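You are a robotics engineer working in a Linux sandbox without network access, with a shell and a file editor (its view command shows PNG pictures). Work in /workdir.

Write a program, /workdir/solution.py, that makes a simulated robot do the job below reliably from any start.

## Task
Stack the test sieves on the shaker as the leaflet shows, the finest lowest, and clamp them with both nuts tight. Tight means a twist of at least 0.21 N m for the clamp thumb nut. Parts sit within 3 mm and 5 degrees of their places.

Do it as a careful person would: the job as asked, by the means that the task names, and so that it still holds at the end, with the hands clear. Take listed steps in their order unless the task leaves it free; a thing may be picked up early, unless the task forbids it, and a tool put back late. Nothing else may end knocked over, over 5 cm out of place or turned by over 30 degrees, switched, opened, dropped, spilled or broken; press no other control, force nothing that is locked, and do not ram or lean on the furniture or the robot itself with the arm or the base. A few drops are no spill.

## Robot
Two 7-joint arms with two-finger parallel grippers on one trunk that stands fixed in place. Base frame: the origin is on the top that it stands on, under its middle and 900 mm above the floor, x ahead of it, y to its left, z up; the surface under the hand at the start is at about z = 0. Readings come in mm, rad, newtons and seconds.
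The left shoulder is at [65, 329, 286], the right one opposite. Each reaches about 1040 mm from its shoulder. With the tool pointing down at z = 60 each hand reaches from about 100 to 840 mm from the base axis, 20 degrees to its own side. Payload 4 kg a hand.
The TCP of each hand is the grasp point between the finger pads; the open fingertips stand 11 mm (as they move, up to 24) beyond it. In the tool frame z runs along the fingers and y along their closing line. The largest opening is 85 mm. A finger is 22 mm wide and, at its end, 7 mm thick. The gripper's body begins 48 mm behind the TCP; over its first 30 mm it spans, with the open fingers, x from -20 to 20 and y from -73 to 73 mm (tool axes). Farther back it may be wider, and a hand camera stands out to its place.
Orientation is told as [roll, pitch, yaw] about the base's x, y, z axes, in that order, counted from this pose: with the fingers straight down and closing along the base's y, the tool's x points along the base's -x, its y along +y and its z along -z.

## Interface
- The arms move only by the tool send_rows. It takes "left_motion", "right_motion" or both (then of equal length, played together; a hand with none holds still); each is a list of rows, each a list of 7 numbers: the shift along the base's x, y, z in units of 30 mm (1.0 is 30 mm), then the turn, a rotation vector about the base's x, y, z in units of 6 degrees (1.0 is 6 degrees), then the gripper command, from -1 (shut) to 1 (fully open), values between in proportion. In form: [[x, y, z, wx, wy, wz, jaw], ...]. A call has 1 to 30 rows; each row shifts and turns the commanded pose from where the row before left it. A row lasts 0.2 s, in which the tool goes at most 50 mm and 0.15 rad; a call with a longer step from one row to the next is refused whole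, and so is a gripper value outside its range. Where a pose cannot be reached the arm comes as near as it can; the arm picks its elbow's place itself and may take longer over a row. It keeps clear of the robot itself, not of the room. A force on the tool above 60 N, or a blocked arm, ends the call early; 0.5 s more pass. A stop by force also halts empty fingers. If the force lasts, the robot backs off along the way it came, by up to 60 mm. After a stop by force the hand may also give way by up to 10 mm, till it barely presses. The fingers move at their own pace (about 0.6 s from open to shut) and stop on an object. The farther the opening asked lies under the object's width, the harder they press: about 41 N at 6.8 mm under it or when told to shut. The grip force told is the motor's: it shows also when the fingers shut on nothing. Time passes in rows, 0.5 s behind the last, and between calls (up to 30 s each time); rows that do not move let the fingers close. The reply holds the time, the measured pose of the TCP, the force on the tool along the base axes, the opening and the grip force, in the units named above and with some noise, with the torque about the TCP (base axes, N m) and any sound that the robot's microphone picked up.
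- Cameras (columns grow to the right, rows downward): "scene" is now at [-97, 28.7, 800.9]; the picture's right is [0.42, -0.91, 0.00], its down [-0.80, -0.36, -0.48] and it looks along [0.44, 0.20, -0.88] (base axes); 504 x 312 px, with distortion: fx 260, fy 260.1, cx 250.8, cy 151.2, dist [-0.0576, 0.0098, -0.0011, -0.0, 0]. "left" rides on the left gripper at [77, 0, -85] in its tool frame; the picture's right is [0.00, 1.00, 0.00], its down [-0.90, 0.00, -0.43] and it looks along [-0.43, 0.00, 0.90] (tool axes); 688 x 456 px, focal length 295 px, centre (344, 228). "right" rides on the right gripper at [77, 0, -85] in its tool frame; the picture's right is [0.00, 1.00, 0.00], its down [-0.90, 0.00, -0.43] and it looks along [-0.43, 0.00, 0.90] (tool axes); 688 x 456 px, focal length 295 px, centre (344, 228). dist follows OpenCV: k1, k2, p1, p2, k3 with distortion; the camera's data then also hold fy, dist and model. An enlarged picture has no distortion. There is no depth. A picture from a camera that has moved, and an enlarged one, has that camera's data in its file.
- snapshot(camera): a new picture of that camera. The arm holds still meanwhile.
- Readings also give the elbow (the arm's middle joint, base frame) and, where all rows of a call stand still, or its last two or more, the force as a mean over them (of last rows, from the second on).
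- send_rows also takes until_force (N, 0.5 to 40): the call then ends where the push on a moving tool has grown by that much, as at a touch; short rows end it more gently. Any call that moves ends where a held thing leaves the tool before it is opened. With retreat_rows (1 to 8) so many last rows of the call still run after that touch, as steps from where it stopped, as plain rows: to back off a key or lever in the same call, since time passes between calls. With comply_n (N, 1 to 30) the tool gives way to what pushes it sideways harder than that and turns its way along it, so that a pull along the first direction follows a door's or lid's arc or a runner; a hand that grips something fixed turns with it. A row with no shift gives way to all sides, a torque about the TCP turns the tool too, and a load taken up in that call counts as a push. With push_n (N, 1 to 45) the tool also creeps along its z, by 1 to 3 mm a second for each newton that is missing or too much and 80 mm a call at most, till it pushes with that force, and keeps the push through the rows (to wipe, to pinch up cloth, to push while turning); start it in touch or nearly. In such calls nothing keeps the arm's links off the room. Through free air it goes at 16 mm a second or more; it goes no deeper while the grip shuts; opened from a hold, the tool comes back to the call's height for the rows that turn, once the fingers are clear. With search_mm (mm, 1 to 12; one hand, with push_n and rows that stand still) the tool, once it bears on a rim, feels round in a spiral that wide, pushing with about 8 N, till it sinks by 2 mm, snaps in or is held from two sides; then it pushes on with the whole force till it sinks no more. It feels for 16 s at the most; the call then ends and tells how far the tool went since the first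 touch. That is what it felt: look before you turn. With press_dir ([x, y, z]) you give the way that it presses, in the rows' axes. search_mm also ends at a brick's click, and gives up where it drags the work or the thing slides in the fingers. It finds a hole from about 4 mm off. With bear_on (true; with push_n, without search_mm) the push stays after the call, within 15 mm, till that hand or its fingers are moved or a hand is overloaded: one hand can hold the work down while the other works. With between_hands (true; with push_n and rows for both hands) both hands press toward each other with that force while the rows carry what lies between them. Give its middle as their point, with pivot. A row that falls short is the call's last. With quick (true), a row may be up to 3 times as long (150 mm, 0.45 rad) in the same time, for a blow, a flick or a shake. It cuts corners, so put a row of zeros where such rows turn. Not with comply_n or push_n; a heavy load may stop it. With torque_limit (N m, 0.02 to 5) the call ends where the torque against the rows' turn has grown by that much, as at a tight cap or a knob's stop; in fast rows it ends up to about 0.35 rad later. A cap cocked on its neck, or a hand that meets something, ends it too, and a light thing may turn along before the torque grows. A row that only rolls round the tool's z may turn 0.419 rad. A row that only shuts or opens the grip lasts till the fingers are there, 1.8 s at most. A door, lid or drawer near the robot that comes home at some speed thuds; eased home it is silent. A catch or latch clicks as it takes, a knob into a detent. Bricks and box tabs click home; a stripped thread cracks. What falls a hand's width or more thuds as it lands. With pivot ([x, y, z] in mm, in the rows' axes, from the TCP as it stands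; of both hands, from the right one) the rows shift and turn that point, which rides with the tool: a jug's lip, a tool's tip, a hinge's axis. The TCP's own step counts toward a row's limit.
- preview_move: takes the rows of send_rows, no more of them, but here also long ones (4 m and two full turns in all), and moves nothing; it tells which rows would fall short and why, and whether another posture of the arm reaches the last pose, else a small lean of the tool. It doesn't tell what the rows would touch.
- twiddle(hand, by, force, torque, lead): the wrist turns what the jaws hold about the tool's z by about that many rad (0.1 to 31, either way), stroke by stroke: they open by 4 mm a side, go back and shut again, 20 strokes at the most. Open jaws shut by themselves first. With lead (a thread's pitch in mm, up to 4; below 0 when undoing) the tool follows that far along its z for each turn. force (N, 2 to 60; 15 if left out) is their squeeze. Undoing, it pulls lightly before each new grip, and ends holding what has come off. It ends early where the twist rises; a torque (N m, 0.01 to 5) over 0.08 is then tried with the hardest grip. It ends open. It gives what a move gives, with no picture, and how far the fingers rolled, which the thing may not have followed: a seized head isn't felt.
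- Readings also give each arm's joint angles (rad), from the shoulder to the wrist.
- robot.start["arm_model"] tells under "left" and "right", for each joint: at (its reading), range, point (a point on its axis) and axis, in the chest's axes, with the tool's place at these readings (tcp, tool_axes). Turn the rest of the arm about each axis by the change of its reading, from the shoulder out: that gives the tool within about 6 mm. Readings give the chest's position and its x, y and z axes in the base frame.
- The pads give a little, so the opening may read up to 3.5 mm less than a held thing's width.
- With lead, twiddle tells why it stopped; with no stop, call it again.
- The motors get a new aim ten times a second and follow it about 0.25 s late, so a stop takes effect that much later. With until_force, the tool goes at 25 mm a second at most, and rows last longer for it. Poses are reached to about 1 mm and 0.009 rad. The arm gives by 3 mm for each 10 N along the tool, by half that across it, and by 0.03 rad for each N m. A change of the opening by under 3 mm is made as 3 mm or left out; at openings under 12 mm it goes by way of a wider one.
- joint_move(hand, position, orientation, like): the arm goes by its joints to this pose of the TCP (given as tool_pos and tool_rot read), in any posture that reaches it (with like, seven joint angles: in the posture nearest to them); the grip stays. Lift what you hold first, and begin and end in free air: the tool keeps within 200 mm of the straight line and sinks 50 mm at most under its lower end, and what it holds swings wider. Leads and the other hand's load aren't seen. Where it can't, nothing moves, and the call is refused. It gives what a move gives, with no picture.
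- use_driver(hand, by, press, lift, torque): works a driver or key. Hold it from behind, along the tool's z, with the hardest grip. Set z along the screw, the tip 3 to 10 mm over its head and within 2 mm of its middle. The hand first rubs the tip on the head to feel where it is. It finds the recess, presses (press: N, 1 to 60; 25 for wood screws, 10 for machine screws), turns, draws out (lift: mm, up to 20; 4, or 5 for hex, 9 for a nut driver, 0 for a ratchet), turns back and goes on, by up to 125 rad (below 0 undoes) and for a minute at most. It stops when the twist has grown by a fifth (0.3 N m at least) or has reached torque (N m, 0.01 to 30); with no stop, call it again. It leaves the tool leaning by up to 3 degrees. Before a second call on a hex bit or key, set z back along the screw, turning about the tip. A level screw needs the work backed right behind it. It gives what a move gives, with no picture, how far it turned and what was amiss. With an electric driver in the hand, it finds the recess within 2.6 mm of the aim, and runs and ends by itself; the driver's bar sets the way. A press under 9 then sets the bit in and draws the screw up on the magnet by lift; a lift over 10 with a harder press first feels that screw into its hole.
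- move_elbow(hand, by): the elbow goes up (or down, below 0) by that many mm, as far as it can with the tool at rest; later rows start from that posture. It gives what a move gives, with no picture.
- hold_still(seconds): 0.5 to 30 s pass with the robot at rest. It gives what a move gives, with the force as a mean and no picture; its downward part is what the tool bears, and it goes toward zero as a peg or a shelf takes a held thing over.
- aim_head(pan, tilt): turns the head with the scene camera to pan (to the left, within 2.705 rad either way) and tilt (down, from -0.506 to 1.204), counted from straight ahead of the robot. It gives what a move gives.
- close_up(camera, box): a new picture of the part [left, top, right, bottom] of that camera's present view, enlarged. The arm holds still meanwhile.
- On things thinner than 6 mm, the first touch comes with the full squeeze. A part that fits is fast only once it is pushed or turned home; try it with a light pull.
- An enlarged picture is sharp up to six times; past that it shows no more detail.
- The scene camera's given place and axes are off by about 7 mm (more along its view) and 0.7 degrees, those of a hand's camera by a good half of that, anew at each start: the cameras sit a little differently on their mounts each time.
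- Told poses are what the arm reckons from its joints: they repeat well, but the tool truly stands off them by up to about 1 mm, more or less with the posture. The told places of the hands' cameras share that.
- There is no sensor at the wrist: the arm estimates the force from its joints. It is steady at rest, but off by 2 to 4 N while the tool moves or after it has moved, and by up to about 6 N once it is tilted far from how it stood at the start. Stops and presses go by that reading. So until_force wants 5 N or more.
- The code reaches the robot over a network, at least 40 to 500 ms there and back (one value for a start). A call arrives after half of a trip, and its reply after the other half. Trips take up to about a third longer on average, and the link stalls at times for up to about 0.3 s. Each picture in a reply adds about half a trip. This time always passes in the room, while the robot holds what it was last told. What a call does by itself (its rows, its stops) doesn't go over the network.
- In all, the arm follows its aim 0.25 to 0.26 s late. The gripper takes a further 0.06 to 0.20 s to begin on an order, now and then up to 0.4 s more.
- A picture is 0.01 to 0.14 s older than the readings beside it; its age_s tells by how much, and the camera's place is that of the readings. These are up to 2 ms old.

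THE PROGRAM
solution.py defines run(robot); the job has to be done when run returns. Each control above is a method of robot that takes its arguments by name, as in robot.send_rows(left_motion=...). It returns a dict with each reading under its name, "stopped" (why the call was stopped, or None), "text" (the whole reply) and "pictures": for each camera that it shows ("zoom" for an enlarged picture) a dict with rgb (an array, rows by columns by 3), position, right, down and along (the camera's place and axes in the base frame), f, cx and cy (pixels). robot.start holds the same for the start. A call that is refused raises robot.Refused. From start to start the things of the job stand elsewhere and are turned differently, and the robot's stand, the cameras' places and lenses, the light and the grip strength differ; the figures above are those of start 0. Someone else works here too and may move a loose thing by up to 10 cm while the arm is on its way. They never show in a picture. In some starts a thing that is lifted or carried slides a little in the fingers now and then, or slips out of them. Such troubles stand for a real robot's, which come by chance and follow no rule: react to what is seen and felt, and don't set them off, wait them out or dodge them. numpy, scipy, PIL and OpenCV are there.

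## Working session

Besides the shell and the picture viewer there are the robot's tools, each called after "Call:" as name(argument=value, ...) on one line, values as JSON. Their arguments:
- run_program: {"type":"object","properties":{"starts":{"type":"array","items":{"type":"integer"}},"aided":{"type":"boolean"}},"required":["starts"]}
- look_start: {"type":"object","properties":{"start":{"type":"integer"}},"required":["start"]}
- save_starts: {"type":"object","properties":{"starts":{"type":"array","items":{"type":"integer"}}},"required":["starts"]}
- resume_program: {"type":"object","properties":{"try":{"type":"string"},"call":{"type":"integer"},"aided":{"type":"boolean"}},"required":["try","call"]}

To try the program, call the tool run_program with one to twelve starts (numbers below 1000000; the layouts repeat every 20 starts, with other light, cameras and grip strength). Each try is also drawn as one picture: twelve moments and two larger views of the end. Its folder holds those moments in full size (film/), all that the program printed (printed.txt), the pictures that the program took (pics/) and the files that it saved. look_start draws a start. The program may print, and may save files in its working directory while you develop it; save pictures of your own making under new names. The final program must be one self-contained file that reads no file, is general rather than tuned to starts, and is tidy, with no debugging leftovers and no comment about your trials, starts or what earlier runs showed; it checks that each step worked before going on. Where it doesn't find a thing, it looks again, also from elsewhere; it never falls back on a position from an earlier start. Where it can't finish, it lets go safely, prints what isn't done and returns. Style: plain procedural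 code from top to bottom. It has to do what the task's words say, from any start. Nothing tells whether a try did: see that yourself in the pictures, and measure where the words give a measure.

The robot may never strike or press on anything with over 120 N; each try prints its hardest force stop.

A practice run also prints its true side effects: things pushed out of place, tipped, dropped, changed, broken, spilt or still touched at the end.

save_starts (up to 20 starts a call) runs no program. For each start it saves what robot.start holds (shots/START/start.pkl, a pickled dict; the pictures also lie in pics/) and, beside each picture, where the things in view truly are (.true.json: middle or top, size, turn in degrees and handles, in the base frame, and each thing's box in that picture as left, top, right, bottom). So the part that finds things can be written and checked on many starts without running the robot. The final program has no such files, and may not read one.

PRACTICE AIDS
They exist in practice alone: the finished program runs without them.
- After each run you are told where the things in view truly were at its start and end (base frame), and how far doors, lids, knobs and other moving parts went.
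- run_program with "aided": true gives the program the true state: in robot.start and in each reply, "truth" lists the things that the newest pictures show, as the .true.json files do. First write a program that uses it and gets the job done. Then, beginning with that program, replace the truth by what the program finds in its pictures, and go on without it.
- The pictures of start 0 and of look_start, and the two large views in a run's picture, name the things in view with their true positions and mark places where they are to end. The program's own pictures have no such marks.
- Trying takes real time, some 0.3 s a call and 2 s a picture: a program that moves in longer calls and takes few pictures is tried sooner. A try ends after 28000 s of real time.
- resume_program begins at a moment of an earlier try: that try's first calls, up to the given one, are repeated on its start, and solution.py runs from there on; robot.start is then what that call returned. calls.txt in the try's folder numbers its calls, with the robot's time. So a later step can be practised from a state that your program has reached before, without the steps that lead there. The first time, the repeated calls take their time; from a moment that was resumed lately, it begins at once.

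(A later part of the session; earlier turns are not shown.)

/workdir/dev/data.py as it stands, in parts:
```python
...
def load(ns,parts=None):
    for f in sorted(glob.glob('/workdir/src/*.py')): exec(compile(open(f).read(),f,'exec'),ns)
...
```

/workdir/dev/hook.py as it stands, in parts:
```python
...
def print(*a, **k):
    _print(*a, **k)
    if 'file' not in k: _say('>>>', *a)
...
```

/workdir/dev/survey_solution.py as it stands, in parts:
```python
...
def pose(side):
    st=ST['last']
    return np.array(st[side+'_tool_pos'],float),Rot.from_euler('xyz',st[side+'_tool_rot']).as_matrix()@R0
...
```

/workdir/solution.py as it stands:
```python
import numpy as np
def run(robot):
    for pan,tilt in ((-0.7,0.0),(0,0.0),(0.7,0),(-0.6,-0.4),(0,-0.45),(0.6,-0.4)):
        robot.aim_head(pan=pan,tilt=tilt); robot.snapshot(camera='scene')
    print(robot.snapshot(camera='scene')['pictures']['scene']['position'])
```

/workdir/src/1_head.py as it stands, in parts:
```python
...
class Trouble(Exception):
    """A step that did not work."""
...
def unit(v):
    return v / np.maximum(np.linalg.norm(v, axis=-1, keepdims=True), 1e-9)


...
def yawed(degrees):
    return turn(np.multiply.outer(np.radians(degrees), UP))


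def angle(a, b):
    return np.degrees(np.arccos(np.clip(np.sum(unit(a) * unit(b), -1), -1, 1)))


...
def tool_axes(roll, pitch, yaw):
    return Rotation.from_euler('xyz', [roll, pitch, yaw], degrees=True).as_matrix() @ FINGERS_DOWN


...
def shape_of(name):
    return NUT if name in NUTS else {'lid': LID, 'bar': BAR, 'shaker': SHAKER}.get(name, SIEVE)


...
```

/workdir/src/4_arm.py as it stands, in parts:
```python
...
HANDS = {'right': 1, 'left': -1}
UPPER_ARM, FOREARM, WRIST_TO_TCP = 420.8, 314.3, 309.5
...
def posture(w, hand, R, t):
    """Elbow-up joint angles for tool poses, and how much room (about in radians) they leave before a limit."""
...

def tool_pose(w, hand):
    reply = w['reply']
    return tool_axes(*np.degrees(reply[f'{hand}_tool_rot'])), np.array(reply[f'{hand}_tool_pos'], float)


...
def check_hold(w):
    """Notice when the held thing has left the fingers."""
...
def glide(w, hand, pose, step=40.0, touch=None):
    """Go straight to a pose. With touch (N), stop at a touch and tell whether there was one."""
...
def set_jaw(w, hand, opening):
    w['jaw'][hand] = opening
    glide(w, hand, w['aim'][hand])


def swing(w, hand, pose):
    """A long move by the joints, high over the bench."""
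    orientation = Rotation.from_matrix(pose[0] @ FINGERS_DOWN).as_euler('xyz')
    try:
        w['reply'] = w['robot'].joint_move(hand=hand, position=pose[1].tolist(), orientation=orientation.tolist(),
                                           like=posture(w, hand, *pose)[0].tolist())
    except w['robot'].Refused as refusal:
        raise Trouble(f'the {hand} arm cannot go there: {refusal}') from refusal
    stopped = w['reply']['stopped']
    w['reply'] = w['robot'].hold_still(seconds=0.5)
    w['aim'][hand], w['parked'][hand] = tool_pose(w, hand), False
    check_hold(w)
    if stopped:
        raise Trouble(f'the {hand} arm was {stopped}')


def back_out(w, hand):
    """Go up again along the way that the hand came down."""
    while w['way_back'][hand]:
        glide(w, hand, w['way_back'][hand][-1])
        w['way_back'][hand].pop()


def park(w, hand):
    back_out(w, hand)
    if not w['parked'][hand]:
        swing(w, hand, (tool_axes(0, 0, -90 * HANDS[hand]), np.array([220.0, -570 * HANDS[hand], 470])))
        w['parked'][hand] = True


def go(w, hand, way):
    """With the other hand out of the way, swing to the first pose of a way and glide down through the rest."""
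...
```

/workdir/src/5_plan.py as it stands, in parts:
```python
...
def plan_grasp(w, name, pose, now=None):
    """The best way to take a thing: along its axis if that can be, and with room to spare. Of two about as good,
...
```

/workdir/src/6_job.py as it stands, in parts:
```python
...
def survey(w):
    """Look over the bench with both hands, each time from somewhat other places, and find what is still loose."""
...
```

View /tmp/m.png

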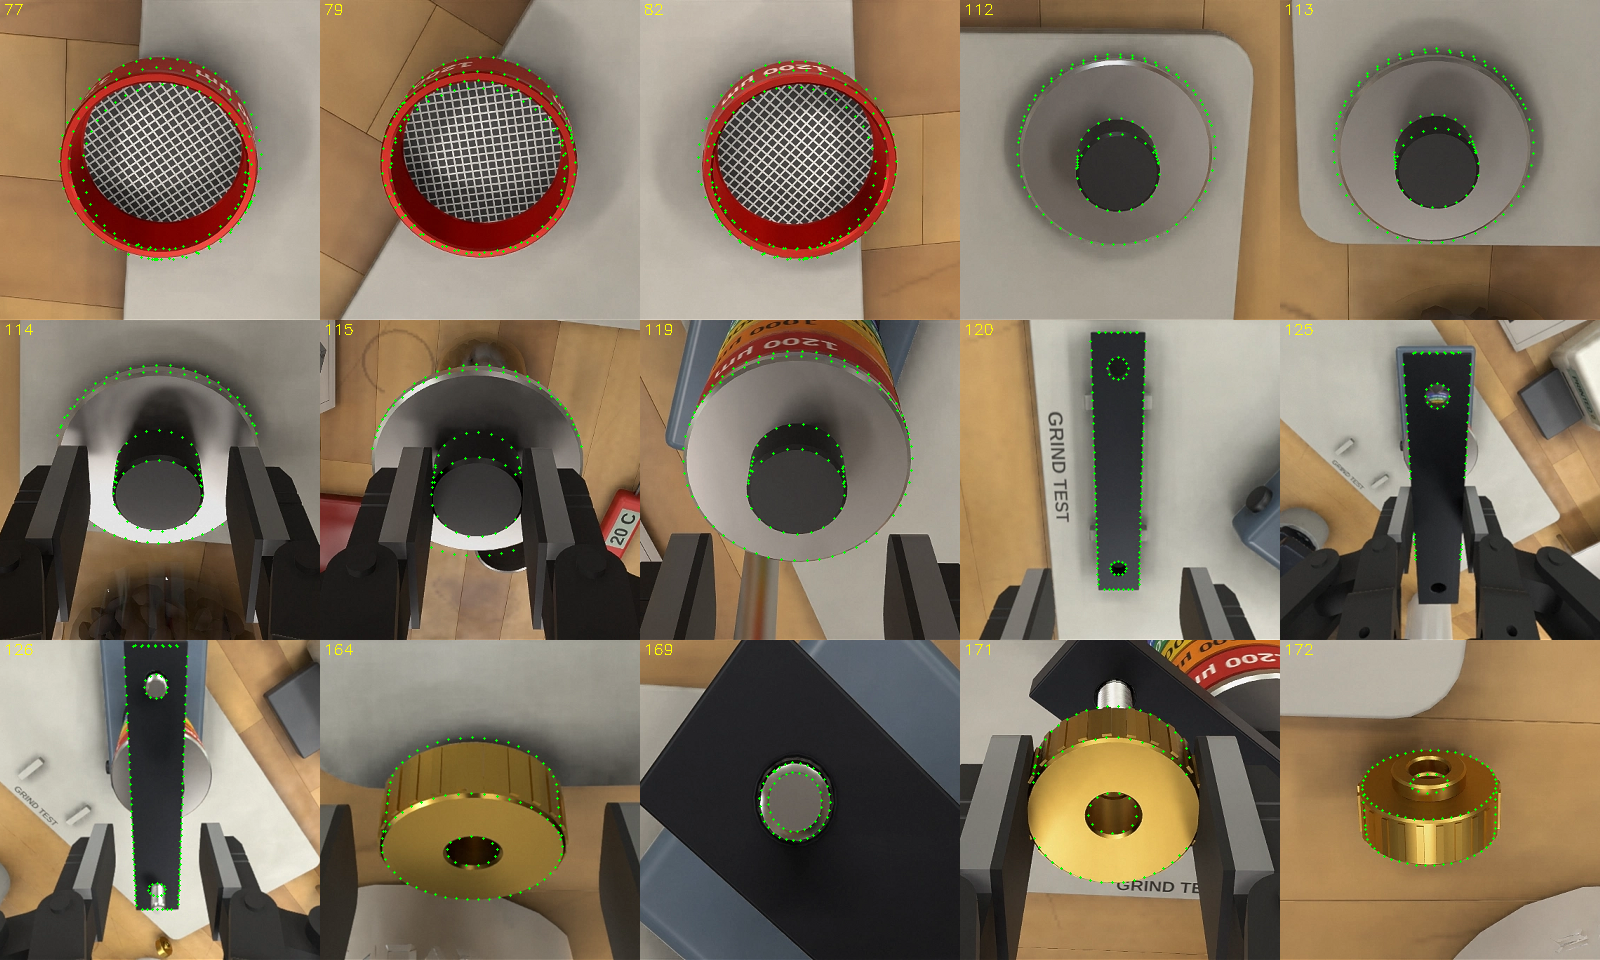

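```bash
cd /workdir && python3 - <<'E'
s=open('src/4_arm.py').read()
old=s[s.index("def swing("):s.index("def back_out(")]
new='''def swing(w, hand, pose):
    """A long move by the joints, in stages that keep the hand over the bench's things and under its shelf."""
    here = tool_pose(w, hand)
    first, last = posture(w, hand, *here)[0], posture(w, hand, *pose)[0]
    w['parked'][hand] = False
    for share in np.linspace(0, 1, int(abs(last - first)[:6].max() / 0.6) + 2)[1:]:
        angles = first + share * (last - first)
        R, t = reached_by(w, hand, angles)
        t[2] = here[1][2] + share * (pose[1][2] - here[1][2])
        orientation = Rotation.from_matrix(R @ FINGERS_DOWN).as_euler('xyz')
        try:
            w['reply'] = w['robot'].joint_move(hand=hand, position=t.tolist(), orientation=orientation.tolist(),
                                               like=angles.tolist())
        except w['robot'].Refused as refusal:
            raise Trouble(f'the {hand} arm cannot go there: {refusal}') from refusal
        w['aim'][hand] = tool_pose(w, hand)
        check_hold(w)
        if w['reply']['stopped']:
            raise Trouble(f"the {hand} arm was {w['reply']['stopped']}")
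    w['reply'] = w['robot'].hold_still(seconds=0.5)
    w['aim'][hand] = tool_pose(w, hand)


'''
s=s.replace(old,new)
s=s.replace('''def tool_pose(w, hand):''','''def reached_by(w, hand, angles):
    """The tool pose that such joint angles give."""
    heading, lean, _, elbow, twist, bend, roll = angles
    mirror = np.array([1, HANDS[hand], 1])
    upper_arm, forearm = Rotation.from_euler('ZY', [[heading, lean], [heading, lean + elbow]]).as_matrix()
    R = forearm @ Rotation.from_euler('ZYZ', [-twist, bend, np.pi - roll]).as_matrix()
    reach = UPPER_ARM * upper_arm[:, 2] + FOREARM * forearm[:, 2] + WRIST_TO_TCP * R[:, 2]
    return R * mirror * mirror[:, None], w['shoulder'][hand] + reach * mirror


def tool_pose(w, hand):''')
s=s.replace("np.array([220.0, -570 * HANDS[hand], 470])","np.array([140.0, -600 * HANDS[hand], 370])")
s=s.replace("tool_axes(0, 0, -90 * HANDS[hand])","tool_axes(0, 0, -150 * HANDS[hand])")
open('src/4_arm.py','w').write(s)
E
python3 - <<'E'
import sys; sys.path.insert(0,'dev')
from data import *
load(globals())
w={'shoulder':{h:np.array([60,-330.*s,285.7]) for h,s in HANDS.items()}}
for h in HANDS:
    P=(tool_axes(20,-30,70),np.array([300.,50,200])); q,s=posture(w,h,*P); R,t=reached_by(w,h,q); print(abs(R-P[0]).max(),t)
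    for yaw in (-90,-150,-210): print(yaw,posture(w,h,tool_axes(0,0,yaw*HANDS[h]),np.array([140.,-600*HANDS[h],370])))
    for (x,y,z),(r,p,yw) in SURVEY: print(posture(w,h,tool_axes(HANDS[h]*r,p,HANDS[h]*yw),np.array([x,HANDS[h]*y+30,z])))
E
cat > dev/collect.py <<'E'


def run(robot):
    import pickle
    D={'truth':None}
    class Rb:
        start=robot.start; Refused=robot.Refused
        def __getattr__(s,n):
            def call(**k):
                out=getattr(robot,n)(**k)
                if out.get('truth'): D['truth']=out['truth']
                return out
            return call
    V=[]; _look=look
    def look2(w,*a):
        v=_look(w,*a); d={k:x for k,x in v.items() if k not in('rgb','log','free')}
        d['png']=cv2.imencode('.webp',v['rgb'].astype(np.uint8),[cv2.IMWRITE_WEBP_QUALITY,97])[1]; d['truth']=D['truth']; V.append(d); return v
    globals()['look']=look2
    start=robot.start; chest=np.array(start['chest position'],float)
    w = {'robot': Rb(), 'reply': start, 'lens': start['pictures'],
         'shoulder': {hand: chest + np.array(start['arm_model'][hand]['point'][0]) * [1, 1, 0] for hand in HANDS},
         'jaw': dict.fromkeys(HANDS, 85), 'parked': dict.fromkeys(HANDS, False), 'way_back': {hand: [] for hand in HANDS},
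         'mount': {}, 'white': {}, 'surveys': 0, 'stale': True, 'things': {}, 'rests': np.zeros((0, 3)),
         'held': None, 'placed': [], 'used_rods': [], 'wrong': {}, 'failed': {}, 'unsure': set(), 'trying': None}
    w['aim'] = {hand: tool_pose(w, hand) for hand in HANDS}
    survey(w); S=list(V)
    K=('sieve shaker','catch pan','test sieve','sieve lid','clamp bar','clamp thumb nut')
    T=max([v['truth'] for v in S]+[start['truth']],key=lambda t:sum(x['name'] in K for x in t))
    T=dict(zip(['shaker',*STACK,'bar',*NUTS],T[:12])); found=dict(w['things']); out=[]
    for n in [*STACK,'bar',*NUTS]:
        c=np.array(T[n]['centre']); near=[p for m,p in found.items() if shape_of(m) is shape_of(n) and np.linalg.norm(p[1]-c)<12 and abs(angle(p[0][:,2],UP)-T[n].get('tilt',0))<12]
        w['things'][n]=(near[0][0],c) if near else (yawed(T[n]['yaw']),c)
    plans={}
    for n in [*STACK,'bar',*NUTS]:
        try: plans[n]=plan_grasp(w,n,w['things'][n])
        except Trouble as e: print(n,e)
    for n in sorted(plans,key=lambda n:plans[n]['hand']):
        p=plans[n]; h=p['hand']; c=w['things'][n][1]; V.clear()
        try:
            go(w,h,p['way']); set_jaw(w,h,p['opening']); look2(w,h,c+[2,-2,0],shape_of(n)['size']+17)
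            back_out(w,h); R,t=w['aim'][h]
            side=max((t+s*130*unit(R[:,1]*[1,1,0]) for s in(-1,1)),key=lambda x:posture(w,h,R,x)[1])
            if posture(w,h,R,side)[1]>0: glide(w,h,(R,side)); look2(w,h,c+[2,-2,0],shape_of(n)['size']+17)
        except Trouble as e: print(n,e)
        out.append({'name':n,'truth':T[n],'views':list(V),'pose':w['things'][n]})
    for h in HANDS: park(w,h)
    pickle.dump({'survey':S,'T':T,'close':out,'w':{k:x for k,x in w.items() if k not in('robot','reply','lens')}},open('col.pkl','wb'))
E
cat src/*.py dev/collect.py > solution.py
```

```text
3.608224830031759e-16 [300.  50. 200.]
-90 (array([-1.28, -0.08,  0.  ,  1.73, -0.  ,  1.49,  2.85]), np.float64(0.04646279346083215))
-150 (array([-1.28, -0.08,  0.  ,  1.73, -0.  ,  1.49,  1.81]), np.float64(0.4814124018219439))
-210 (array([-1.28, -0.08,  0.  ,  1.73, -0.  ,  1.49,  0.76]), np.float64(0.4814124018219439))
(array([ 0.33,  0.43,  0.  ,  1.29, -0.11,  1.75,  2.81]), np.float64(0.09443819499608752))
(array([ 0.45,  0.12,  0.  ,  1.78, -0.53,  1.14,  2.49]), np.float64(0.41466898697794674))
(array([-0.47, -0.05,  0.  ,  1.9 , -0.31,  1.46,  2.1 ]), np.float64(0.5056435747143311))
(array([ 1.27, -0.21,  0.  ,  1.99,  0.35,  1.27, -1.36]), np.float64(0.4464453443236527))
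(array([ 1.19,  0.38,  0.  ,  1.39,  0.31,  1.73, -1.24]), np.float64(0.2423399827296373))
(array([ 0.83,  0.22,  0.  ,  1.56,  0.23,  1.62, -2.42]), np.float64(0.3471074974231936))
(array([ 0.55,  0.02,  0.  ,  1.75, -0.15,  1.28, -2.09]), np.float64(0.6854177582612868))
2.7755575615628914e-16 [300.  50. 200.]
-90 (array([-1.28, -0.08,  0.  ,  1.73, -0.  ,  1.49,  2.85]), np.float64(0.04646279346083215))
-150 (array([-1.28, -0.08,  0.  ,  1.73, -0.  ,  1.49,  1.81]), np.float64(0.4814124018219439))
-210 (array([-1.28, -0.08,  0.  ,  1.73, -0.  ,  1.49,  0.76]), np.float64(0.4814124018219439))
(array([ 0.21,  0.39,  0.  ,  1.35, -0.07,  1.74,  2.93]), np.float64(-0.0279000981403823))
(array([ 0.29,  0.07,  0.  ,  1.84, -0.54,  1.21,  2.64]), np.float64(0.2649736241032987))
(array([-0.64,  0.02,  0.  ,  1.82, -0.28,  1.51,  2.26]), np.float64(0.45871967537276515))
(array([ 1.17, -0.36,  0.  ,  2.09,  0.33,  1.29, -1.24]), np.float64(0.35489115712215336))
(array([ 1.14,  0.25,  0.  ,  1.57,  0.33,  1.66, -1.2 ]), np.float64(0.3105650942559437))
(array([ 0.72,  0.13,  0.  ,  1.68,  0.26,  1.57, -2.32]), np.float64(0.39657597939611744))
(array([ 0.37, -0.04,  0.  ,  1.81, -0.17,  1.31, -1.91]), np.float64(0.6298280635230975))
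```

```bash
cd /workdir && sed -i 's/tool_axes(0, 0, -150 \* HANDS\[hand\])/tool_axes(0, 0, 150 * HANDS[hand])/' src/4_arm.py && cat src/*.py dev/collect.py > solution.py
```

```text
(no output)
```

Call:
run_program(starts=[40,41,42,43,44,45,46,47,48,49], aided=true)

```text
start 40: the program ran to its end; ended at 352 s after 173 calls; force stops 0; side effects: none; picture: runs/014_start40/film.png
truly, at the start (base frame, mm): sieve shaker middle [394.0, 78.0, 123.0], turned -131.0 degrees; catch pan middle [435.0, -227.0, 25.0], turned 67.0 degrees; test sieve middle [415.0, 230.0, 25.0], turned -90.0 degrees; test sieve middle [262.0, -96.0, 25.0], turned 136.0 degrees; test sieve middle [307.0, 364.0, 25.0], turned -157.0 degrees; test sieve middle [394.0, -94.0, 25.0], turned 12.0 degrees; test sieve middle [323.0, 230.0, 25.0], turned -10.0 degrees; test sieve middle [313.0, -196.0, 25.0], turned -81.0 degrees; sieve lid middle [402.0, 353.0, 24.0], turned -119.0 degrees; clamp bar middle [250.0, 80.0, 25.0], turned -90.0 degrees; clamp thumb nut middle [171.0, 338.0, 8.0], turned 24.0 degrees; clamp thumb nut middle [193.0, -209.0, 10.0], turned 27.0 degrees; roasted bean jar middle [410.0, 450.0, 50.0], turned -90.0 degrees; sieve stack leaflet middle [606.0, 281.0, 133.0], turned -90.0 degrees; cup of grounds middle [370.0, 580.0, 33.0], turned -90.0 degrees; print key middle [593.0, -60.0, 79.0], slid to -0.0 (shut 0.0, open 3.0)
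truly, at the end (base frame, mm): sieve shaker middle [394.0, 78.0, 123.0], turned -131.0 degrees; catch pan middle [435.0, -227.0, 25.0], turned 67.0 degrees; test sieve middle [415.0, 230.0, 25.0], turned -90.0 degrees; test sieve middle [262.0, -96.0, 25.0], turned 136.0 degrees; test sieve middle [307.0, 364.0, 25.0], turned -157.0 degrees; test sieve middle [394.0, -94.0, 25.0], turned 12.0 degrees; test sieve middle [323.0, 230.0, 25.0], turned -10.0 degrees; test sieve middle [313.0, -196.0, 25.0], turned -81.0 degrees; sieve lid middle [402.0, 353.0, 24.0], turned -119.0 degrees; clamp bar middle [250.0, 80.0, 25.0], turned -90.0 degrees; clamp thumb nut middle [171.0, 338.0, 8.0], turned 24.0 degrees; clamp thumb nut middle [193.0, -209.0, 10.0], turned 27.0 degrees; probe thermometer middle [248.0, 543.0, 9.0], turned -100.0 degrees; sample pouch middle [320.0, -545.0, 6.0]; teal t-shirt middle [98.0, 834.0, 32.0], its own corners (two of the hem, then the upper outer ends) [[19.0, 829.0, 1.0], [91.0, 839.0, 1.0], [147.0, 736.0, 1.0], [43.0, 911.0, 1.0]], the middle of its top edge [182.0, 812.0, 5.0], 20% lying open; cup of grounds middle [370.0, 580.0, 33.0], turned -90.0 degrees
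truly, parts that move: print key slides from 0 (shut) to 3 (open) mm: -0 at the start, -0 to -0 on the way, -0 at the end; label printer cover turns from 0 (shut) to 95 (open) degrees: -0 at the start, -0 to -0 on the way, -0 at the end; sealer jaw turns from -24 (shut) to 0 (open) degrees: -24 at the start, -24 to -24 on the way, -24 at the end; grinder crank turns from 0 (shut) to 360 (open) degrees: -0 at the start, -0 to -0 on the way, -0 at the end; sealer timer dial turns from 0 (shut) to 100 (open) degrees: 0 at the start, 0 to 0 on the way, 0 at the end

start 41: the program ran to its end; ended at 329 s after 172 calls; force stops 0; side effects: none; picture: runs/014_start41/film.png
truly, at the start (base frame, mm): sieve shaker middle [350.0, -20.0, 123.0], turned -90.0 degrees; catch pan middle [300.0, -186.0, 25.0], turned 75.0 degrees; test sieve middle [420.0, 154.0, 25.0], turned 82.0 degrees; test sieve middle [384.0, -193.0, 25.0], turned -95.0 degrees; test sieve middle [194.0, 182.0, 22.0], turned 15.0 degrees; test sieve middle [207.0, -263.0, 25.0], turned 145.0 degrees; test sieve middle [323.0, 130.0, 25.0], turned -10.0 degrees; test sieve middle [214.0, -174.0, 25.0], turned 2.0 degrees; sieve lid middle [461.0, -39.0, 24.0], turned -107.0 degrees; clamp bar middle [250.0, -20.0, 25.0], turned -90.0 degrees; clamp thumb nut middle [243.0, 115.0, 20.0], turned -90.0 degrees; clamp thumb nut middle [181.0, -378.0, 8.0], turned 72.0 degrees; print key middle [593.0, -160.0, 79.0], slid to -0.0 (shut 0.0, open 3.0); sealer jaw middle [640.0, -451.0, 160.0], turned to -24.0 degrees (shut -24.0, open 0.0); sieve stack leaflet middle [625.0, 178.0, 133.0], turned -89.0 degrees; label printer cover middle [661.0, -120.0, 91.0], turned to -0.0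 degrees (shut 0.0, open 95.0)
truly, at the end (base frame, mm): sieve shaker middle [350.0, -20.0, 123.0], turned -90.0 degrees; catch pan middle [300.0, -186.0, 25.0], turned 75.0 degrees; test sieve middle [420.0, 154.0, 25.0], turned 82.0 degrees; test sieve middle [384.0, -193.0, 25.0], turned -95.0 degrees; test sieve middle [194.0, 182.0, 22.0], turned 15.0 degrees; test sieve middle [207.0, -263.0, 25.0], turned 145.0 degrees; test sieve middle [323.0, 130.0, 25.0], turned -10.0 degrees; test sieve middle [214.0, -174.0, 25.0], turned 2.0 degrees; sieve lid middle [461.0, -39.0, 24.0], turned -107.0 degrees; clamp bar middle [250.0, -20.0, 25.0], turned -90.0 degrees; clamp thumb nut middle [243.0, 115.0, 20.0], turned -90.0 degrees; clamp thumb nut middle [181.0, -378.0, 8.0], turned 72.0 degrees; teal t-shirt middle [98.0, 734.0, 32.0], its own corners (two of the hem, then the upper outer ends) [[19.0, 729.0, 1.0], [91.0, 739.0, 1.0], [147.0, 636.0, 1.0], [43.0, 811.0, 1.0]], the middle of its top edge [182.0, 712.0, 5.0], 20% lying open; bench brush middle [250.0, 670.0, 7.0], turned -82.0 degrees; probe thermometer middle [249.0, 443.0, 9.0], turned -100.0 degrees; sample pouch middle [320.0, -645.0, 6.0]
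truly, parts that move: print key slides from 0 (shut) to 3 (open) mm: -0 at the start, -0 to -0 on the way, -0 at the end; sealer jaw turns from -24 (shut) to 0 (open) degrees: -24 at the start, -24 to -24 on the way, -24 at the end; label printer cover turns from 0 (shut) to 95 (open) degrees: -0 at the start, -0 to -0 on the way, -0 at the end; grinder crank turns from 0 (shut) to 360 (open) degrees: -0 at the start, -0 to -0 on the way, -0 at the end

start 42: the program ran to its end; ended at 340 s after 172 calls; force stops 0; side effects: none; picture: runs/014_start42/film.png
truly, at the start (base frame, mm): sieve shaker middle [350.0, 80.0, 123.0], turned -90.0 degrees; catch pan middle [363.0, -66.0, 25.0], turned -75.0 degrees; test sieve middle [439.0, 252.0, 25.0], turned -55.0 degrees; test sieve middle [211.0, -57.0, 25.0], turned 17.0 degrees; test sieve middle [303.0, 340.0, 25.0], turned 97.0 degrees; test sieve middle [452.0, -39.0, 25.0], turned 32.0 degrees; test sieve middle [323.0, 230.0, 25.0], turned -10.0 degrees; test sieve middle [327.0, -223.0, 25.0], turned -167.0 degrees; sieve lid middle [440.0, 349.0, 24.0], turned -108.0 degrees; clamp bar middle [250.0, 80.0, 25.0], turned -90.0 degrees; clamp thumb nut middle [235.0, 238.0, 20.0], turned -32.0 degrees; clamp thumb nut middle [235.0, -195.0, 20.0], turned -90.0 degrees; print key middle [593.0, -60.0, 79.0], slid to -0.0 (shut 0.0, open 3.0); sieve stack leaflet middle [636.0, 309.0, 133.0], turned -83.0 degrees; roasted bean jar middle [410.0, 450.0, 50.0], turned -90.0 degrees; sieve board middle [335.0, 80.0, 10.0], turned -90.0 degrees
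truly, at the end (base frame, mm): sieve shaker middle [350.0, 80.0, 123.0], turned -90.0 degrees; catch pan middle [363.0, -66.0, 25.0], turned -75.0 degrees; test sieve middle [439.0, 252.0, 25.0], turned -55.0 degrees; test sieve middle [211.0, -57.0, 25.0], turned 17.0 degrees; test sieve middle [303.0, 340.0, 25.0], turned 97.0 degrees; test sieve middle [452.0, -39.0, 25.0], turned 32.0 degrees; test sieve middle [323.0, 230.0, 25.0], turned -10.0 degrees; test sieve middle [327.0, -223.0, 25.0], turned -167.0 degrees; sieve lid middle [440.0, 349.0, 24.0], turned -108.0 degrees; clamp bar middle [250.0, 80.0, 25.0], turned -90.0 degrees; clamp thumb nut middle [235.0, 238.0, 20.0], turned -32.0 degrees; clamp thumb nut middle [235.0, -195.0, 20.0], turned -90.0 degrees; probe thermometer middle [248.0, 543.0, 9.0], turned -100.0 degrees; sample pouch middle [320.0, -545.0, 6.0]; teal t-shirt middle [98.0, 834.0, 32.0], its own corners (two of the hem, then the upper outer ends) [[19.0, 829.0, 1.0], [91.0, 839.0, 1.0], [147.0, 736.0, 1.0], [43.0, 911.0, 1.0]], the middle of its top edge [182.0, 812.0, 5.0], 20% lying open; cup of grounds middle [370.0, 580.0, 33.0], turned -90.0 degrees
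truly, parts that move: print key slides from 0 (shut) to 3 (open) mm: -0 at the start, -0 to -0 on the way, -0 at the end; label printer cover turns from 0 (shut) to 95 (open) degrees: -0 at the start, -0 to -0 on the way, -0 at the end; sealer jaw turns from -24 (shut) to 0 (open) degrees: -24 at the start, -24 to -24 on the way, -24 at the end; grinder crank turns from 0 (shut) to 360 (open) degrees: -0 at the start, -0 to -0 on the way, -0 at the end; sealer timer dial turns from 0 (shut) to 100 (open) degrees: 0 at the start, 0 to 0 on the way, 0 at the end

start 43: the program ran to its end; ended at 380 s after 172 calls; force stops 0; side effects: none; picture: runs/014_start43/film.png
truly, at the start (base frame, mm): sieve shaker middle [350.0, -20.0, 123.0], turned -90.0 degrees; catch pan middle [330.0, -187.0, 25.0], turned -176.0 degrees; test sieve middle [353.0, 233.0, 25.0], turned -68.0 degrees; test sieve middle [423.0, -168.0, 25.0], turned -35.0 degrees; test sieve middle [249.0, 133.0, 25.0], turned -173.0 degrees; test sieve middle [230.0, -157.0, 25.0], turned -44.0 degrees; test sieve middle [463.0, 39.0, 25.0], turned -22.0 degrees; test sieve middle [307.0, -310.0, 25.0], turned 108.0 degrees; sieve lid middle [446.0, 218.0, 24.0], turned 59.0 degrees; clamp bar middle [250.0, -20.0, 25.0], turned -90.0 degrees; clamp thumb nut middle [221.0, 304.0, 10.0], turned -115.0 degrees; clamp thumb nut middle [213.0, -357.0, 8.0], turned -177.0 degrees; sieve stack leaflet middle [618.0, 174.0, 133.0], turned -88.0 degrees; sieve board middle [335.0, -20.0, 10.0], turned -90.0 degrees; roasted bean jar middle [410.0, 350.0, 50.0], turned -90.0 degrees; print key middle [593.0, -160.0, 79.0], slid to -0.0 (shut 0.0, open 3.0)
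truly, at the end (base frame, mm): sieve shaker middle [350.0, -20.0, 123.0], turned -90.0 degrees; catch pan middle [330.0, -187.0, 25.0], turned -176.0 degrees; test sieve middle [353.0, 233.0, 25.0], turned -68.0 degrees; test sieve middle [423.0, -168.0, 25.0], turned -35.0 degrees; test sieve middle [249.0, 133.0, 25.0], turned -173.0 degrees; test sieve middle [230.0, -157.0, 25.0], turned -44.0 degrees; test sieve middle [463.0, 39.0, 25.0], turned -22.0 degrees; test sieve middle [307.0, -310.0, 25.0], turned 108.0 degrees; sieve lid middle [446.0, 218.0, 24.0], turned 59.0 degrees; clamp bar middle [250.0, -20.0, 25.0], turned -90.0 degrees; clamp thumb nut middle [221.0, 304.0, 10.0], turned -115.0 degrees; clamp thumb nut middle [213.0, -357.0, 8.0], turned -177.0 degrees; teal t-shirt middle [98.0, 734.0, 32.0], its own corners (two of the hem, then the upper outer ends) [[19.0, 729.0, 1.0], [91.0, 739.0, 1.0], [147.0, 636.0, 1.0], [43.0, 811.0, 1.0]], the middle of its top edge [182.0, 712.0, 5.0], 20% lying open; bench brush middle [250.0, 670.0, 7.0], turned -82.0 degrees; probe thermometer middle [249.0, 443.0, 9.0], turned -100.0 degrees; sample pouch middle [320.0, -645.0, 6.0]
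truly, parts that move: print key slides from 0 (shut) to 3 (open) mm: -0 at the start, -0 to -0 on the way, -0 at the end; grinder crank turns from 0 (shut) to 360 (open) degrees: -0 at the start, -0 to -0 on the way, -0 at the end; sealer jaw turns from -24 (shut) to 0 (open) degrees: -24 at the start, -24 to -24 on the way, -24 at the end; label printer cover turns from 0 (shut) to 95 (open) degrees: -0 at the start, -0 to -0 on the way, -0 at the end; sealer timer dial turns from 0 (shut) to 100 (open) degrees: 0 at the start, 0 to 0 on the way, 0 at the end

start 44: the program ran to its end; ended at 418 s after 174 calls; force stops 0; side effects: none; picture: runs/014_start44/film.png
truly, at the start (base frame, mm): sieve shaker middle [350.0, 30.0, 123.0], turned -90.0 degrees; catch pan middle [427.0, -278.0, 25.0], turned 108.0 degrees; test sieve middle [436.0, 156.0, 25.0], turned 96.0 degrees; test sieve middle [196.0, -174.0, 22.0], turned -139.0 degrees; test sieve middle [307.0, 287.0, 25.0], turned -12.0 degrees; test sieve middle [419.0, -134.0, 25.0], turned 141.0 degrees; test sieve middle [349.0, 166.0, 25.0], turned 105.0 degrees; test sieve middle [318.0, -241.0, 25.0], turned -124.0 degrees; sieve lid middle [420.0, 311.0, 24.0], turned -104.0 degrees; clamp bar middle [250.0, 30.0, 25.0], turned -90.0 degrees; clamp thumb nut middle [169.0, 289.0, 8.0], turned 77.0 degrees; clamp thumb nut middle [209.0, -268.0, 20.0], turned -161.0 degrees; print key middle [593.0, -110.0, 79.0], slid to -0.0 (shut 0.0, open 3.0); label printer cover middle [661.0, -70.0, 91.0], turned to -0.0 degrees (shut 0.0, open 95.0); roasted bean jar middle [410.0, 400.0, 50.0], turned -90.0 degrees; sieve stack leaflet middle [635.0, 238.0, 133.0], turned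 -88.0 degrees
truly, at the end (base frame, mm): sieve shaker middle [350.0, 30.0, 123.0], turned -90.0 degrees; catch pan middle [427.0, -278.0, 25.0], turned 108.0 degrees; test sieve middle [436.0, 156.0, 25.0], turned 96.0 degrees; test sieve middle [196.0, -174.0, 22.0], turned -139.0 degrees; test sieve middle [307.0, 287.0, 25.0], turned -12.0 degrees; test sieve middle [419.0, -134.0, 25.0], turned 141.0 degrees; test sieve middle [349.0, 166.0, 25.0], turned 105.0 degrees; test sieve middle [318.0, -241.0, 25.0], turned -124.0 degrees; sieve lid middle [420.0, 311.0, 24.0], turned -104.0 degrees; clamp bar middle [250.0, 30.0, 25.0], turned -90.0 degrees; clamp thumb nut middle [169.0, 289.0, 8.0], turned 77.0 degrees; clamp thumb nut middle [209.0, -268.0, 20.0], turned -161.0 degrees; probe thermometer middle [249.0, 493.0, 9.0], turned -100.0 degrees; teal t-shirt middle [98.0, 784.0, 32.0], its own corners (two of the hem, then the upper outer ends) [[19.0, 779.0, 1.0], [91.0, 789.0, 1.0], [148.0, 686.0, 1.0], [43.0, 861.0, 1.0]], the middle of its top edge [182.0, 762.0, 5.0], 20% lying open; bench brush middle [250.0, 720.0, 7.0], turned -82.0 degrees; sample pouch middle [320.0, -595.0, 6.0]
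truly, parts that move: print key slides from 0 (shut) to 3 (open) mm: -0 at the start, -0 to -0 on the way, -0 at the end; label printer cover turns from 0 (shut) to 95 (open) degrees: -0 at the start, -0 to -0 on the way, -0 at the end; sealer jaw turns from -24 (shut) to 0 (open) degrees: -24 at the start, -24 to -24 on the way, -24 at the end; grinder crank turns from 0 (shut) to 360 (open) degrees: -0 at the start, -0 to -0 on the way, -0 at the end

start 45: the program ran to its end; ended at 343 s after 167 calls; force stops 0; side effects: none; picture: runs/014_start45/film.png
truly, at the start (base frame, mm): sieve shaker middle [314.0, 44.0, 123.0], turned 73.0 degrees; catch pan middle [387.0, -152.0, 25.0], turned -115.0 degrees; test sieve middle [365.0, 180.0, 25.0], turned -90.0 degrees; test sieve middle [271.0, -162.0, 25.0], turned 134.0 degrees; test sieve middle [174.0, 307.0, 25.0], turned 127.0 degrees; test sieve middle [147.0, -168.0, 22.0], turned 119.0 degrees; test sieve middle [258.0, 188.0, 25.0], turned 62.0 degrees; test sieve middle [266.0, -266.0, 25.0], turned -167.0 degrees; sieve lid middle [359.0, 255.0, 24.0], turned 171.0 degrees; clamp bar middle [200.0, 30.0, 25.0], turned -90.0 degrees; clamp thumb nut middle [127.0, 210.0, 8.0], turned 5.0 degrees; clamp thumb nut middle [156.0, -317.0, 8.0], turned 108.0 degrees; sieve stack leaflet middle [549.0, 261.0, 133.0], turned -93.0 degrees; print key middle [543.0, -110.0, 79.0], slid to -0.0 (shut 0.0, open 3.0); label printer cover middle [611.0, -70.0, 91.0], turned to -0.0 degrees (shut 0.0, open 95.0); sealer jaw middle [590.0, -401.0, 160.0], turned to -24.0 degrees (shut -24.0, open 0.0)
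truly, at the end (base frame, mm): sieve shaker middle [314.0, 44.0, 123.0], turned 73.0 degrees; catch pan middle [387.0, -152.0, 25.0], turned -115.0 degrees; test sieve middle [365.0, 180.0, 25.0], turned -90.0 degrees; test sieve middle [271.0, -162.0, 25.0], turned 134.0 degrees; test sieve middle [174.0, 307.0, 25.0], turned 127.0 degrees; test sieve middle [147.0, -168.0, 22.0], turned 119.0 degrees; test sieve middle [258.0, 188.0, 25.0], turned 62.0 degrees; test sieve middle [266.0, -266.0, 25.0], turned -167.0 degrees; sieve lid middle [359.0, 255.0, 24.0], turned 171.0 degrees; clamp bar middle [200.0, 30.0, 25.0], turned -90.0 degrees; clamp thumb nut middle [127.0, 210.0, 8.0], turned 5.0 degrees; clamp thumb nut middle [156.0, -317.0, 8.0], turned 108.0 degrees; probe thermometer middle [199.0, 493.0, 9.0], turned -100.0 degrees; sample pouch middle [270.0, -595.0, 6.0]; cup of grounds middle [320.0, 530.0, 33.0], turned -90.0 degrees; teal t-shirt middle [48.0, 784.0, 32.0], its own corners (two of the hem, then the upper outer ends) [[-31.0, 779.0, 1.0], [41.0, 789.0, 1.0], [97.0, 686.0, 1.0], [-7.0, 861.0, 1.0]], the middle of its top edge [132.0, 762.0, 5.0], 20% lying open
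truly, parts that move: print key slides from 0 (shut) to 3 (open) mm: -0 at the start, -0 to -0 on the way, -0 at the end; label printer cover turns from 0 (shut) to 95 (open) degrees: -0 at the start, -0 to -0 on the way, -0 at the end; sealer jaw turns from -24 (shut) to 0 (open) degrees: -24 at the start, -24 to -24 on the way, -24 at the end; grinder crank turns from 0 (shut) to 360 (open) degrees: -0 at the start, -0 to -0 on the way, -0 at the end
1200 um sieve the left arm fell short of its aim

start 46: the program ran to its end; ended at 363 s after 174 calls; force stops 0; side effects: none; picture: runs/014_start46/film.png
truly, at the start (base frame, mm): sieve shaker middle [300.0, -20.0, 123.0], turned -90.0 degrees; catch pan middle [360.0, -316.0, 25.0], turned -99.0 degrees; test sieve middle [397.0, 147.0, 25.0], turned 49.0 degrees; test sieve middle [298.0, -174.0, 25.0], turned -70.0 degrees; test sieve middle [139.0, 181.0, 20.0], turned 82.0 degrees; test sieve middle [400.0, -45.0, 25.0], turned 81.0 degrees; test sieve middle [273.0, 130.0, 25.0], turned -10.0 degrees; test sieve middle [270.0, -320.0, 25.0], turned -28.0 degrees; sieve lid middle [301.0, 253.0, 24.0], turned 53.0 degrees; clamp bar middle [200.0, -20.0, 25.0], turned -90.0 degrees; clamp thumb nut middle [220.0, 285.0, 20.0], turned -56.0 degrees; clamp thumb nut middle [146.0, -289.0, 13.0], turned 138.0 degrees; print key middle [543.0, -160.0, 79.0], slid to -0.0 (shut 0.0, open 3.0); label printer cover middle [611.0, -120.0, 91.0], turned to -0.0 degrees (shut 0.0, open 95.0); label printer middle [560.0, -120.0, 51.0], turned -90.0 degrees; sieve stack leaflet middle [555.0, 192.0, 133.0], turned -90.0 degrees
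truly, at the end (base frame, mm): sieve shaker middle [300.0, -20.0, 123.0], turned -90.0 degrees; catch pan middle [360.0, -316.0, 25.0], turned -99.0 degrees; test sieve middle [397.0, 147.0, 25.0], turned 49.0 degrees; test sieve middle [298.0, -174.0, 25.0], turned -70.0 degrees; test sieve middle [139.0, 181.0, 20.0], turned 82.0 degrees; test sieve middle [400.0, -45.0, 25.0], turned 81.0 degrees; test sieve middle [273.0, 130.0, 25.0], turned -10.0 degrees; test sieve middle [270.0, -320.0, 25.0], turned -28.0 degrees; sieve lid middle [301.0, 253.0, 24.0], turned 53.0 degrees; clamp bar middle [200.0, -20.0, 25.0], turned -90.0 degrees; clamp thumb nut middle [220.0, 285.0, 20.0], turned -56.0 degrees; clamp thumb nut middle [146.0, -289.0, 13.0], turned 138.0 degrees; bench brush middle [200.0, 670.0, 7.0], turned -82.0 degrees; teal t-shirt middle [48.0, 734.0, 32.0], its own corners (two of the hem, then the upper outer ends) [[-31.0, 729.0, 1.0], [41.0, 739.0, 1.0], [97.0, 636.0, 1.0], [-7.0, 811.0, 1.0]], the middle of its top edge [132.0, 712.0, 5.0], 20% lying open; probe thermometer middle [199.0, 443.0, 9.0], turned -100.0 degrees; sample pouch middle [270.0, -645.0, 6.0]
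truly, parts that move: print key slides from 0 (shut) to 3 (open) mm: -0 at the start, -0 to -0 on the way, -0 at the end; label printer cover turns from 0 (shut) to 95 (open) degrees: -0 at the start, -0 to -0 on the way, -0 at the end; sealer jaw turns from -24 (shut) to 0 (open) degrees: -24 at the start, -24 to -24 on the way, -24 at the end; grinder crank turns from 0 (shut) to 360 (open) degrees: -0 at the start, -0 to -0 on the way, -0 at the end

start 47: the program ran to its end; ended at 365 s after 173 calls; force stops 0; side effects: none; picture: runs/014_start47/film.png
truly, at the start (base frame, mm): sieve shaker middle [350.0, 30.0, 123.0], turned -90.0 degrees; catch pan middle [234.0, -211.0, 25.0], turned 82.0 degrees; test sieve middle [461.0, 255.0, 25.0], turned -167.0 degrees; test sieve middle [263.0, -122.0, 25.0], turned 58.0 degrees; test sieve middle [147.0, 216.0, 13.0], turned 129.0 degrees; test sieve middle [367.0, -129.0, 25.0], turned -16.0 degrees; test sieve middle [323.0, 180.0, 25.0], turned -10.0 degrees; test sieve middle [366.0, -271.0, 25.0], turned -71.0 degrees; sieve lid middle [457.0, 100.0, 24.0], turned 155.0 degrees; clamp bar middle [250.0, 30.0, 25.0], turned -90.0 degrees; clamp thumb nut middle [286.0, 312.0, 20.0], turned -55.0 degrees; clamp thumb nut middle [219.0, -291.0, 10.0], turned -114.0 degrees; print key middle [593.0, -110.0, 79.0], slid to -0.0 (shut 0.0, open 3.0); sieve stack leaflet middle [624.0, 254.0, 133.0], turned -89.0 degrees; roasted bean jar middle [410.0, 400.0, 50.0], turned -90.0 degrees; label printer cover middle [661.0, -70.0, 91.0], turned to -0.0 degrees (shut 0.0, open 95.0)
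truly, at the end (base frame, mm): sieve shaker middle [350.0, 30.0, 123.0], turned -90.0 degrees; catch pan middle [234.0, -211.0, 25.0], turned 82.0 degrees; test sieve middle [461.0, 255.0, 25.0], turned -167.0 degrees; test sieve middle [263.0, -122.0, 25.0], turned 58.0 degrees; test sieve middle [147.0, 216.0, 13.0], turned 129.0 degrees; test sieve middle [367.0, -129.0, 25.0], turned -16.0 degrees; test sieve middle [323.0, 180.0, 25.0], turned -10.0 degrees; test sieve middle [366.0, -271.0, 25.0], turned -71.0 degrees; sieve lid middle [457.0, 100.0, 24.0], turned 155.0 degrees; clamp bar middle [250.0, 30.0, 25.0], turned -90.0 degrees; clamp thumb nut middle [286.0, 312.0, 20.0], turned -55.0 degrees; clamp thumb nut middle [219.0, -291.0, 10.0], turned -114.0 degrees; probe thermometer middle [249.0, 493.0, 9.0], turned -100.0 degrees; teal t-shirt middle [98.0, 784.0, 32.0], its own corners (two of the hem, then the upper outer ends) [[19.0, 779.0, 1.0], [91.0, 789.0, 1.0], [147.0, 686.0, 1.0], [43.0, 861.0, 1.0]], the middle of its top edge [182.0, 762.0, 5.0], 20% lying open; sample pouch middle [320.0, -595.0, 6.0]; cup of grounds middle [370.0, 530.0, 33.0], turned -90.0 degrees
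truly, parts that move: print key slides from 0 (shut) to 3 (open) mm: -0 at the start, -0 to -0 on the way, -0 at the end; label printer cover turns from 0 (shut) to 95 (open) degrees: -0 at the start, -0 to -0 on the way, -0 at the end; sealer jaw turns from -24 (shut) to 0 (open) degrees: -24 at the start, -24 to -24 on the way, -24 at the end; grinder crank turns from 0 (shut) to 360 (open) degrees: -0 at the start, -0 to -0 on the way, -0 at the end; sealer timer dial turns from 0 (shut) to 100 (open) degrees: 0 at the start, 0 to 0 on the way, 0 at the end

start 48: the program ran to its end; ended at 342 s after 179 calls; force stops 0; side effects: none; picture: runs/014_start48/film.png
truly, at the start (base frame, mm): sieve shaker middle [335.0, -2.0, 123.0], turned -87.0 degrees; catch pan middle [216.0, -150.0, 25.0], turned -11.0 degrees; test sieve middle [430.0, 138.0, 25.0], turned -66.0 degrees; test sieve middle [439.0, -44.0, 25.0], turned 76.0 degrees; test sieve middle [274.0, 294.0, 25.0], turned 144.0 degrees; test sieve middle [449.0, -174.0, 25.0], turned -83.0 degrees; test sieve middle [430.0, 35.0, 25.0], turned 1.0 degrees; test sieve middle [276.0, -255.0, 25.0], turned 160.0 degrees; sieve lid middle [374.0, 258.0, 24.0], turned -98.0 degrees; clamp bar middle [235.0, -7.0, 25.0], turned -87.0 degrees; clamp thumb nut middle [238.0, 147.0, 20.0], turned -96.0 degrees; clamp thumb nut middle [186.0, -343.0, 8.0], turned 31.0 degrees; print key middle [593.0, -110.0, 79.0], slid to -0.0 (shut 0.0, open 3.0); sieve stack leaflet middle [611.0, 261.0, 133.0], turned -92.0 degrees; label printer cover middle [661.0, -70.0, 91.0], turned to -0.0 degrees (shut 0.0, open 95.0); label printer middle [610.0, -70.0, 51.0], turned -90.0 degrees
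truly, at the end (base frame, mm): sieve shaker middle [335.0, -2.0, 123.0], turned -87.0 degrees; catch pan middle [216.0, -150.0, 25.0], turned -11.0 degrees; test sieve middle [430.0, 138.0, 25.0], turned -66.0 degrees; test sieve middle [439.0, -44.0, 25.0], turned 76.0 degrees; test sieve middle [274.0, 294.0, 25.0], turned 144.0 degrees; test sieve middle [449.0, -174.0, 25.0], turned -83.0 degrees; test sieve middle [430.0, 35.0, 25.0], turned 1.0 degrees; test sieve middle [276.0, -255.0, 25.0], turned 160.0 degrees; sieve lid middle [374.0, 258.0, 24.0], turned -98.0 degrees; clamp bar middle [235.0, -7.0, 25.0], turned -87.0 degrees; clamp thumb nut middle [238.0, 147.0, 20.0], turned -96.0 degrees; clamp thumb nut middle [186.0, -343.0, 8.0], turned 31.0 degrees; probe thermometer middle [249.0, 493.0, 9.0], turned -100.0 degrees; teal t-shirt middle [98.0, 784.0, 32.0], its own corners (two of the hem, then the upper outer ends) [[19.0, 779.0, 1.0], [91.0, 789.0, 1.0], [148.0, 686.0, 1.0], [43.0, 861.0, 1.0]], the middle of its top edge [182.0, 762.0, 5.0], 20% lying open; sample pouch middle [320.0, -595.0, 6.0]; cup of grounds middle [370.0, 530.0, 33.0], turned -90.0 degrees
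truly, parts that move: print key slides from 0 (shut) to 3 (open) mm: -0 at the start, -0 to -0 on the way, -0 at the end; label printer cover turns from 0 (shut) to 95 (open) degrees: -0 at the start, -0 to -0 on the way, -0 at the end; sealer jaw turns from -24 (shut) to 0 (open) degrees: -24 at the start, -24 to -24 on the way, -24 at the end; grinder crank turns from 0 (shut) to 360 (open) degrees: -0 at the start, -0 to -0 on the way, -0 at the end; sealer timer dial turns from 0 (shut) to 100 (open) degrees: 0 at the start, 0 to 0 on the way, 0 at the end

start 49: the program ran to its end; ended at 386 s after 174 calls; force stops 0; side effects: none; picture: runs/014_start49/film.png
truly, at the start (base frame, mm): sieve shaker middle [350.0, -20.0, 123.0], turned -90.0 degrees; catch pan middle [451.0, -313.0, 25.0], turned -25.0 degrees; test sieve middle [451.0, 227.0, 25.0], turned 125.0 degrees; test sieve middle [292.0, -168.0, 25.0], turned 4.0 degrees; test sieve middle [198.0, 270.0, 23.0], turned 49.0 degrees; test sieve middle [447.0, -94.0, 25.0], turned -12.0 degrees; test sieve middle [454.0, -5.0, 25.0], turned 110.0 degrees; test sieve middle [315.0, -265.0, 25.0], turned 10.0 degrees; sieve lid middle [354.0, 228.0, 24.0], turned -108.0 degrees; clamp bar middle [250.0, -20.0, 25.0], turned -90.0 degrees; clamp thumb nut middle [180.0, 178.0, 8.0], turned -95.0 degrees; clamp thumb nut middle [218.0, -281.0, 20.0], turned 77.0 degrees; sealer jaw middle [640.0, -451.0, 160.0], turned to -24.0 degrees (shut -24.0, open 0.0); print key middle [593.0, -160.0, 79.0], slid to -0.0 (shut 0.0, open 3.0); label printer cover middle [661.0, -120.0, 91.0], turned to -0.0 degrees (shut 0.0, open 95.0); sieve board middle [335.0, -20.0, 10.0],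 turned -90.0 degrees
truly, at the end (base frame, mm): sieve shaker middle [350.0, -20.0, 123.0], turned -90.0 degrees; catch pan middle [451.0, -313.0, 25.0], turned -25.0 degrees; test sieve middle [451.0, 227.0, 25.0], turned 125.0 degrees; test sieve middle [292.0, -168.0, 25.0], turned 4.0 degrees; test sieve middle [198.0, 270.0, 23.0], turned 49.0 degrees; test sieve middle [447.0, -94.0, 25.0], turned -12.0 degrees; test sieve middle [454.0, -5.0, 25.0], turned 110.0 degrees; test sieve middle [315.0, -265.0, 25.0], turned 10.0 degrees; sieve lid middle [354.0, 228.0, 24.0], turned -108.0 degrees; clamp bar middle [250.0, -20.0, 25.0], turned -90.0 degrees; clamp thumb nut middle [180.0, 178.0, 8.0], turned -95.0 degrees; clamp thumb nut middle [218.0, -281.0, 20.0], turned 77.0 degrees; teal t-shirt middle [98.0, 734.0, 32.0], its own corners (two of the hem, then the upper outer ends) [[19.0, 729.0, 1.0], [91.0, 739.0, 1.0], [147.0, 636.0, 1.0], [43.0, 811.0, 1.0]], the middle of its top edge [182.0, 712.0, 5.0], 20% lying open; bench brush middle [250.0, 670.0, 7.0], turned -82.0 degrees; probe thermometer middle [249.0, 443.0, 9.0], turned -100.0 degrees; sample pouch middle [320.0, -645.0, 6.0]
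truly, parts that move: sealer jaw turns from -24 (shut) to 0 (open) degrees: -24 at the start, -24 to -24 on the way, -24 at the end; print key slides from 0 (shut) to 3 (open) mm: -0 at the start, -0 to -0 on the way, -0 at the end; label printer cover turns from 0 (shut) to 95 (open) degrees: -0 at the start, -0 to -0 on the way, -0 at the end; grinder crank turns from 0 (shut) to 360 (open) degrees: -0 at the start, -0 to -0 on the way, -0 at the end
```

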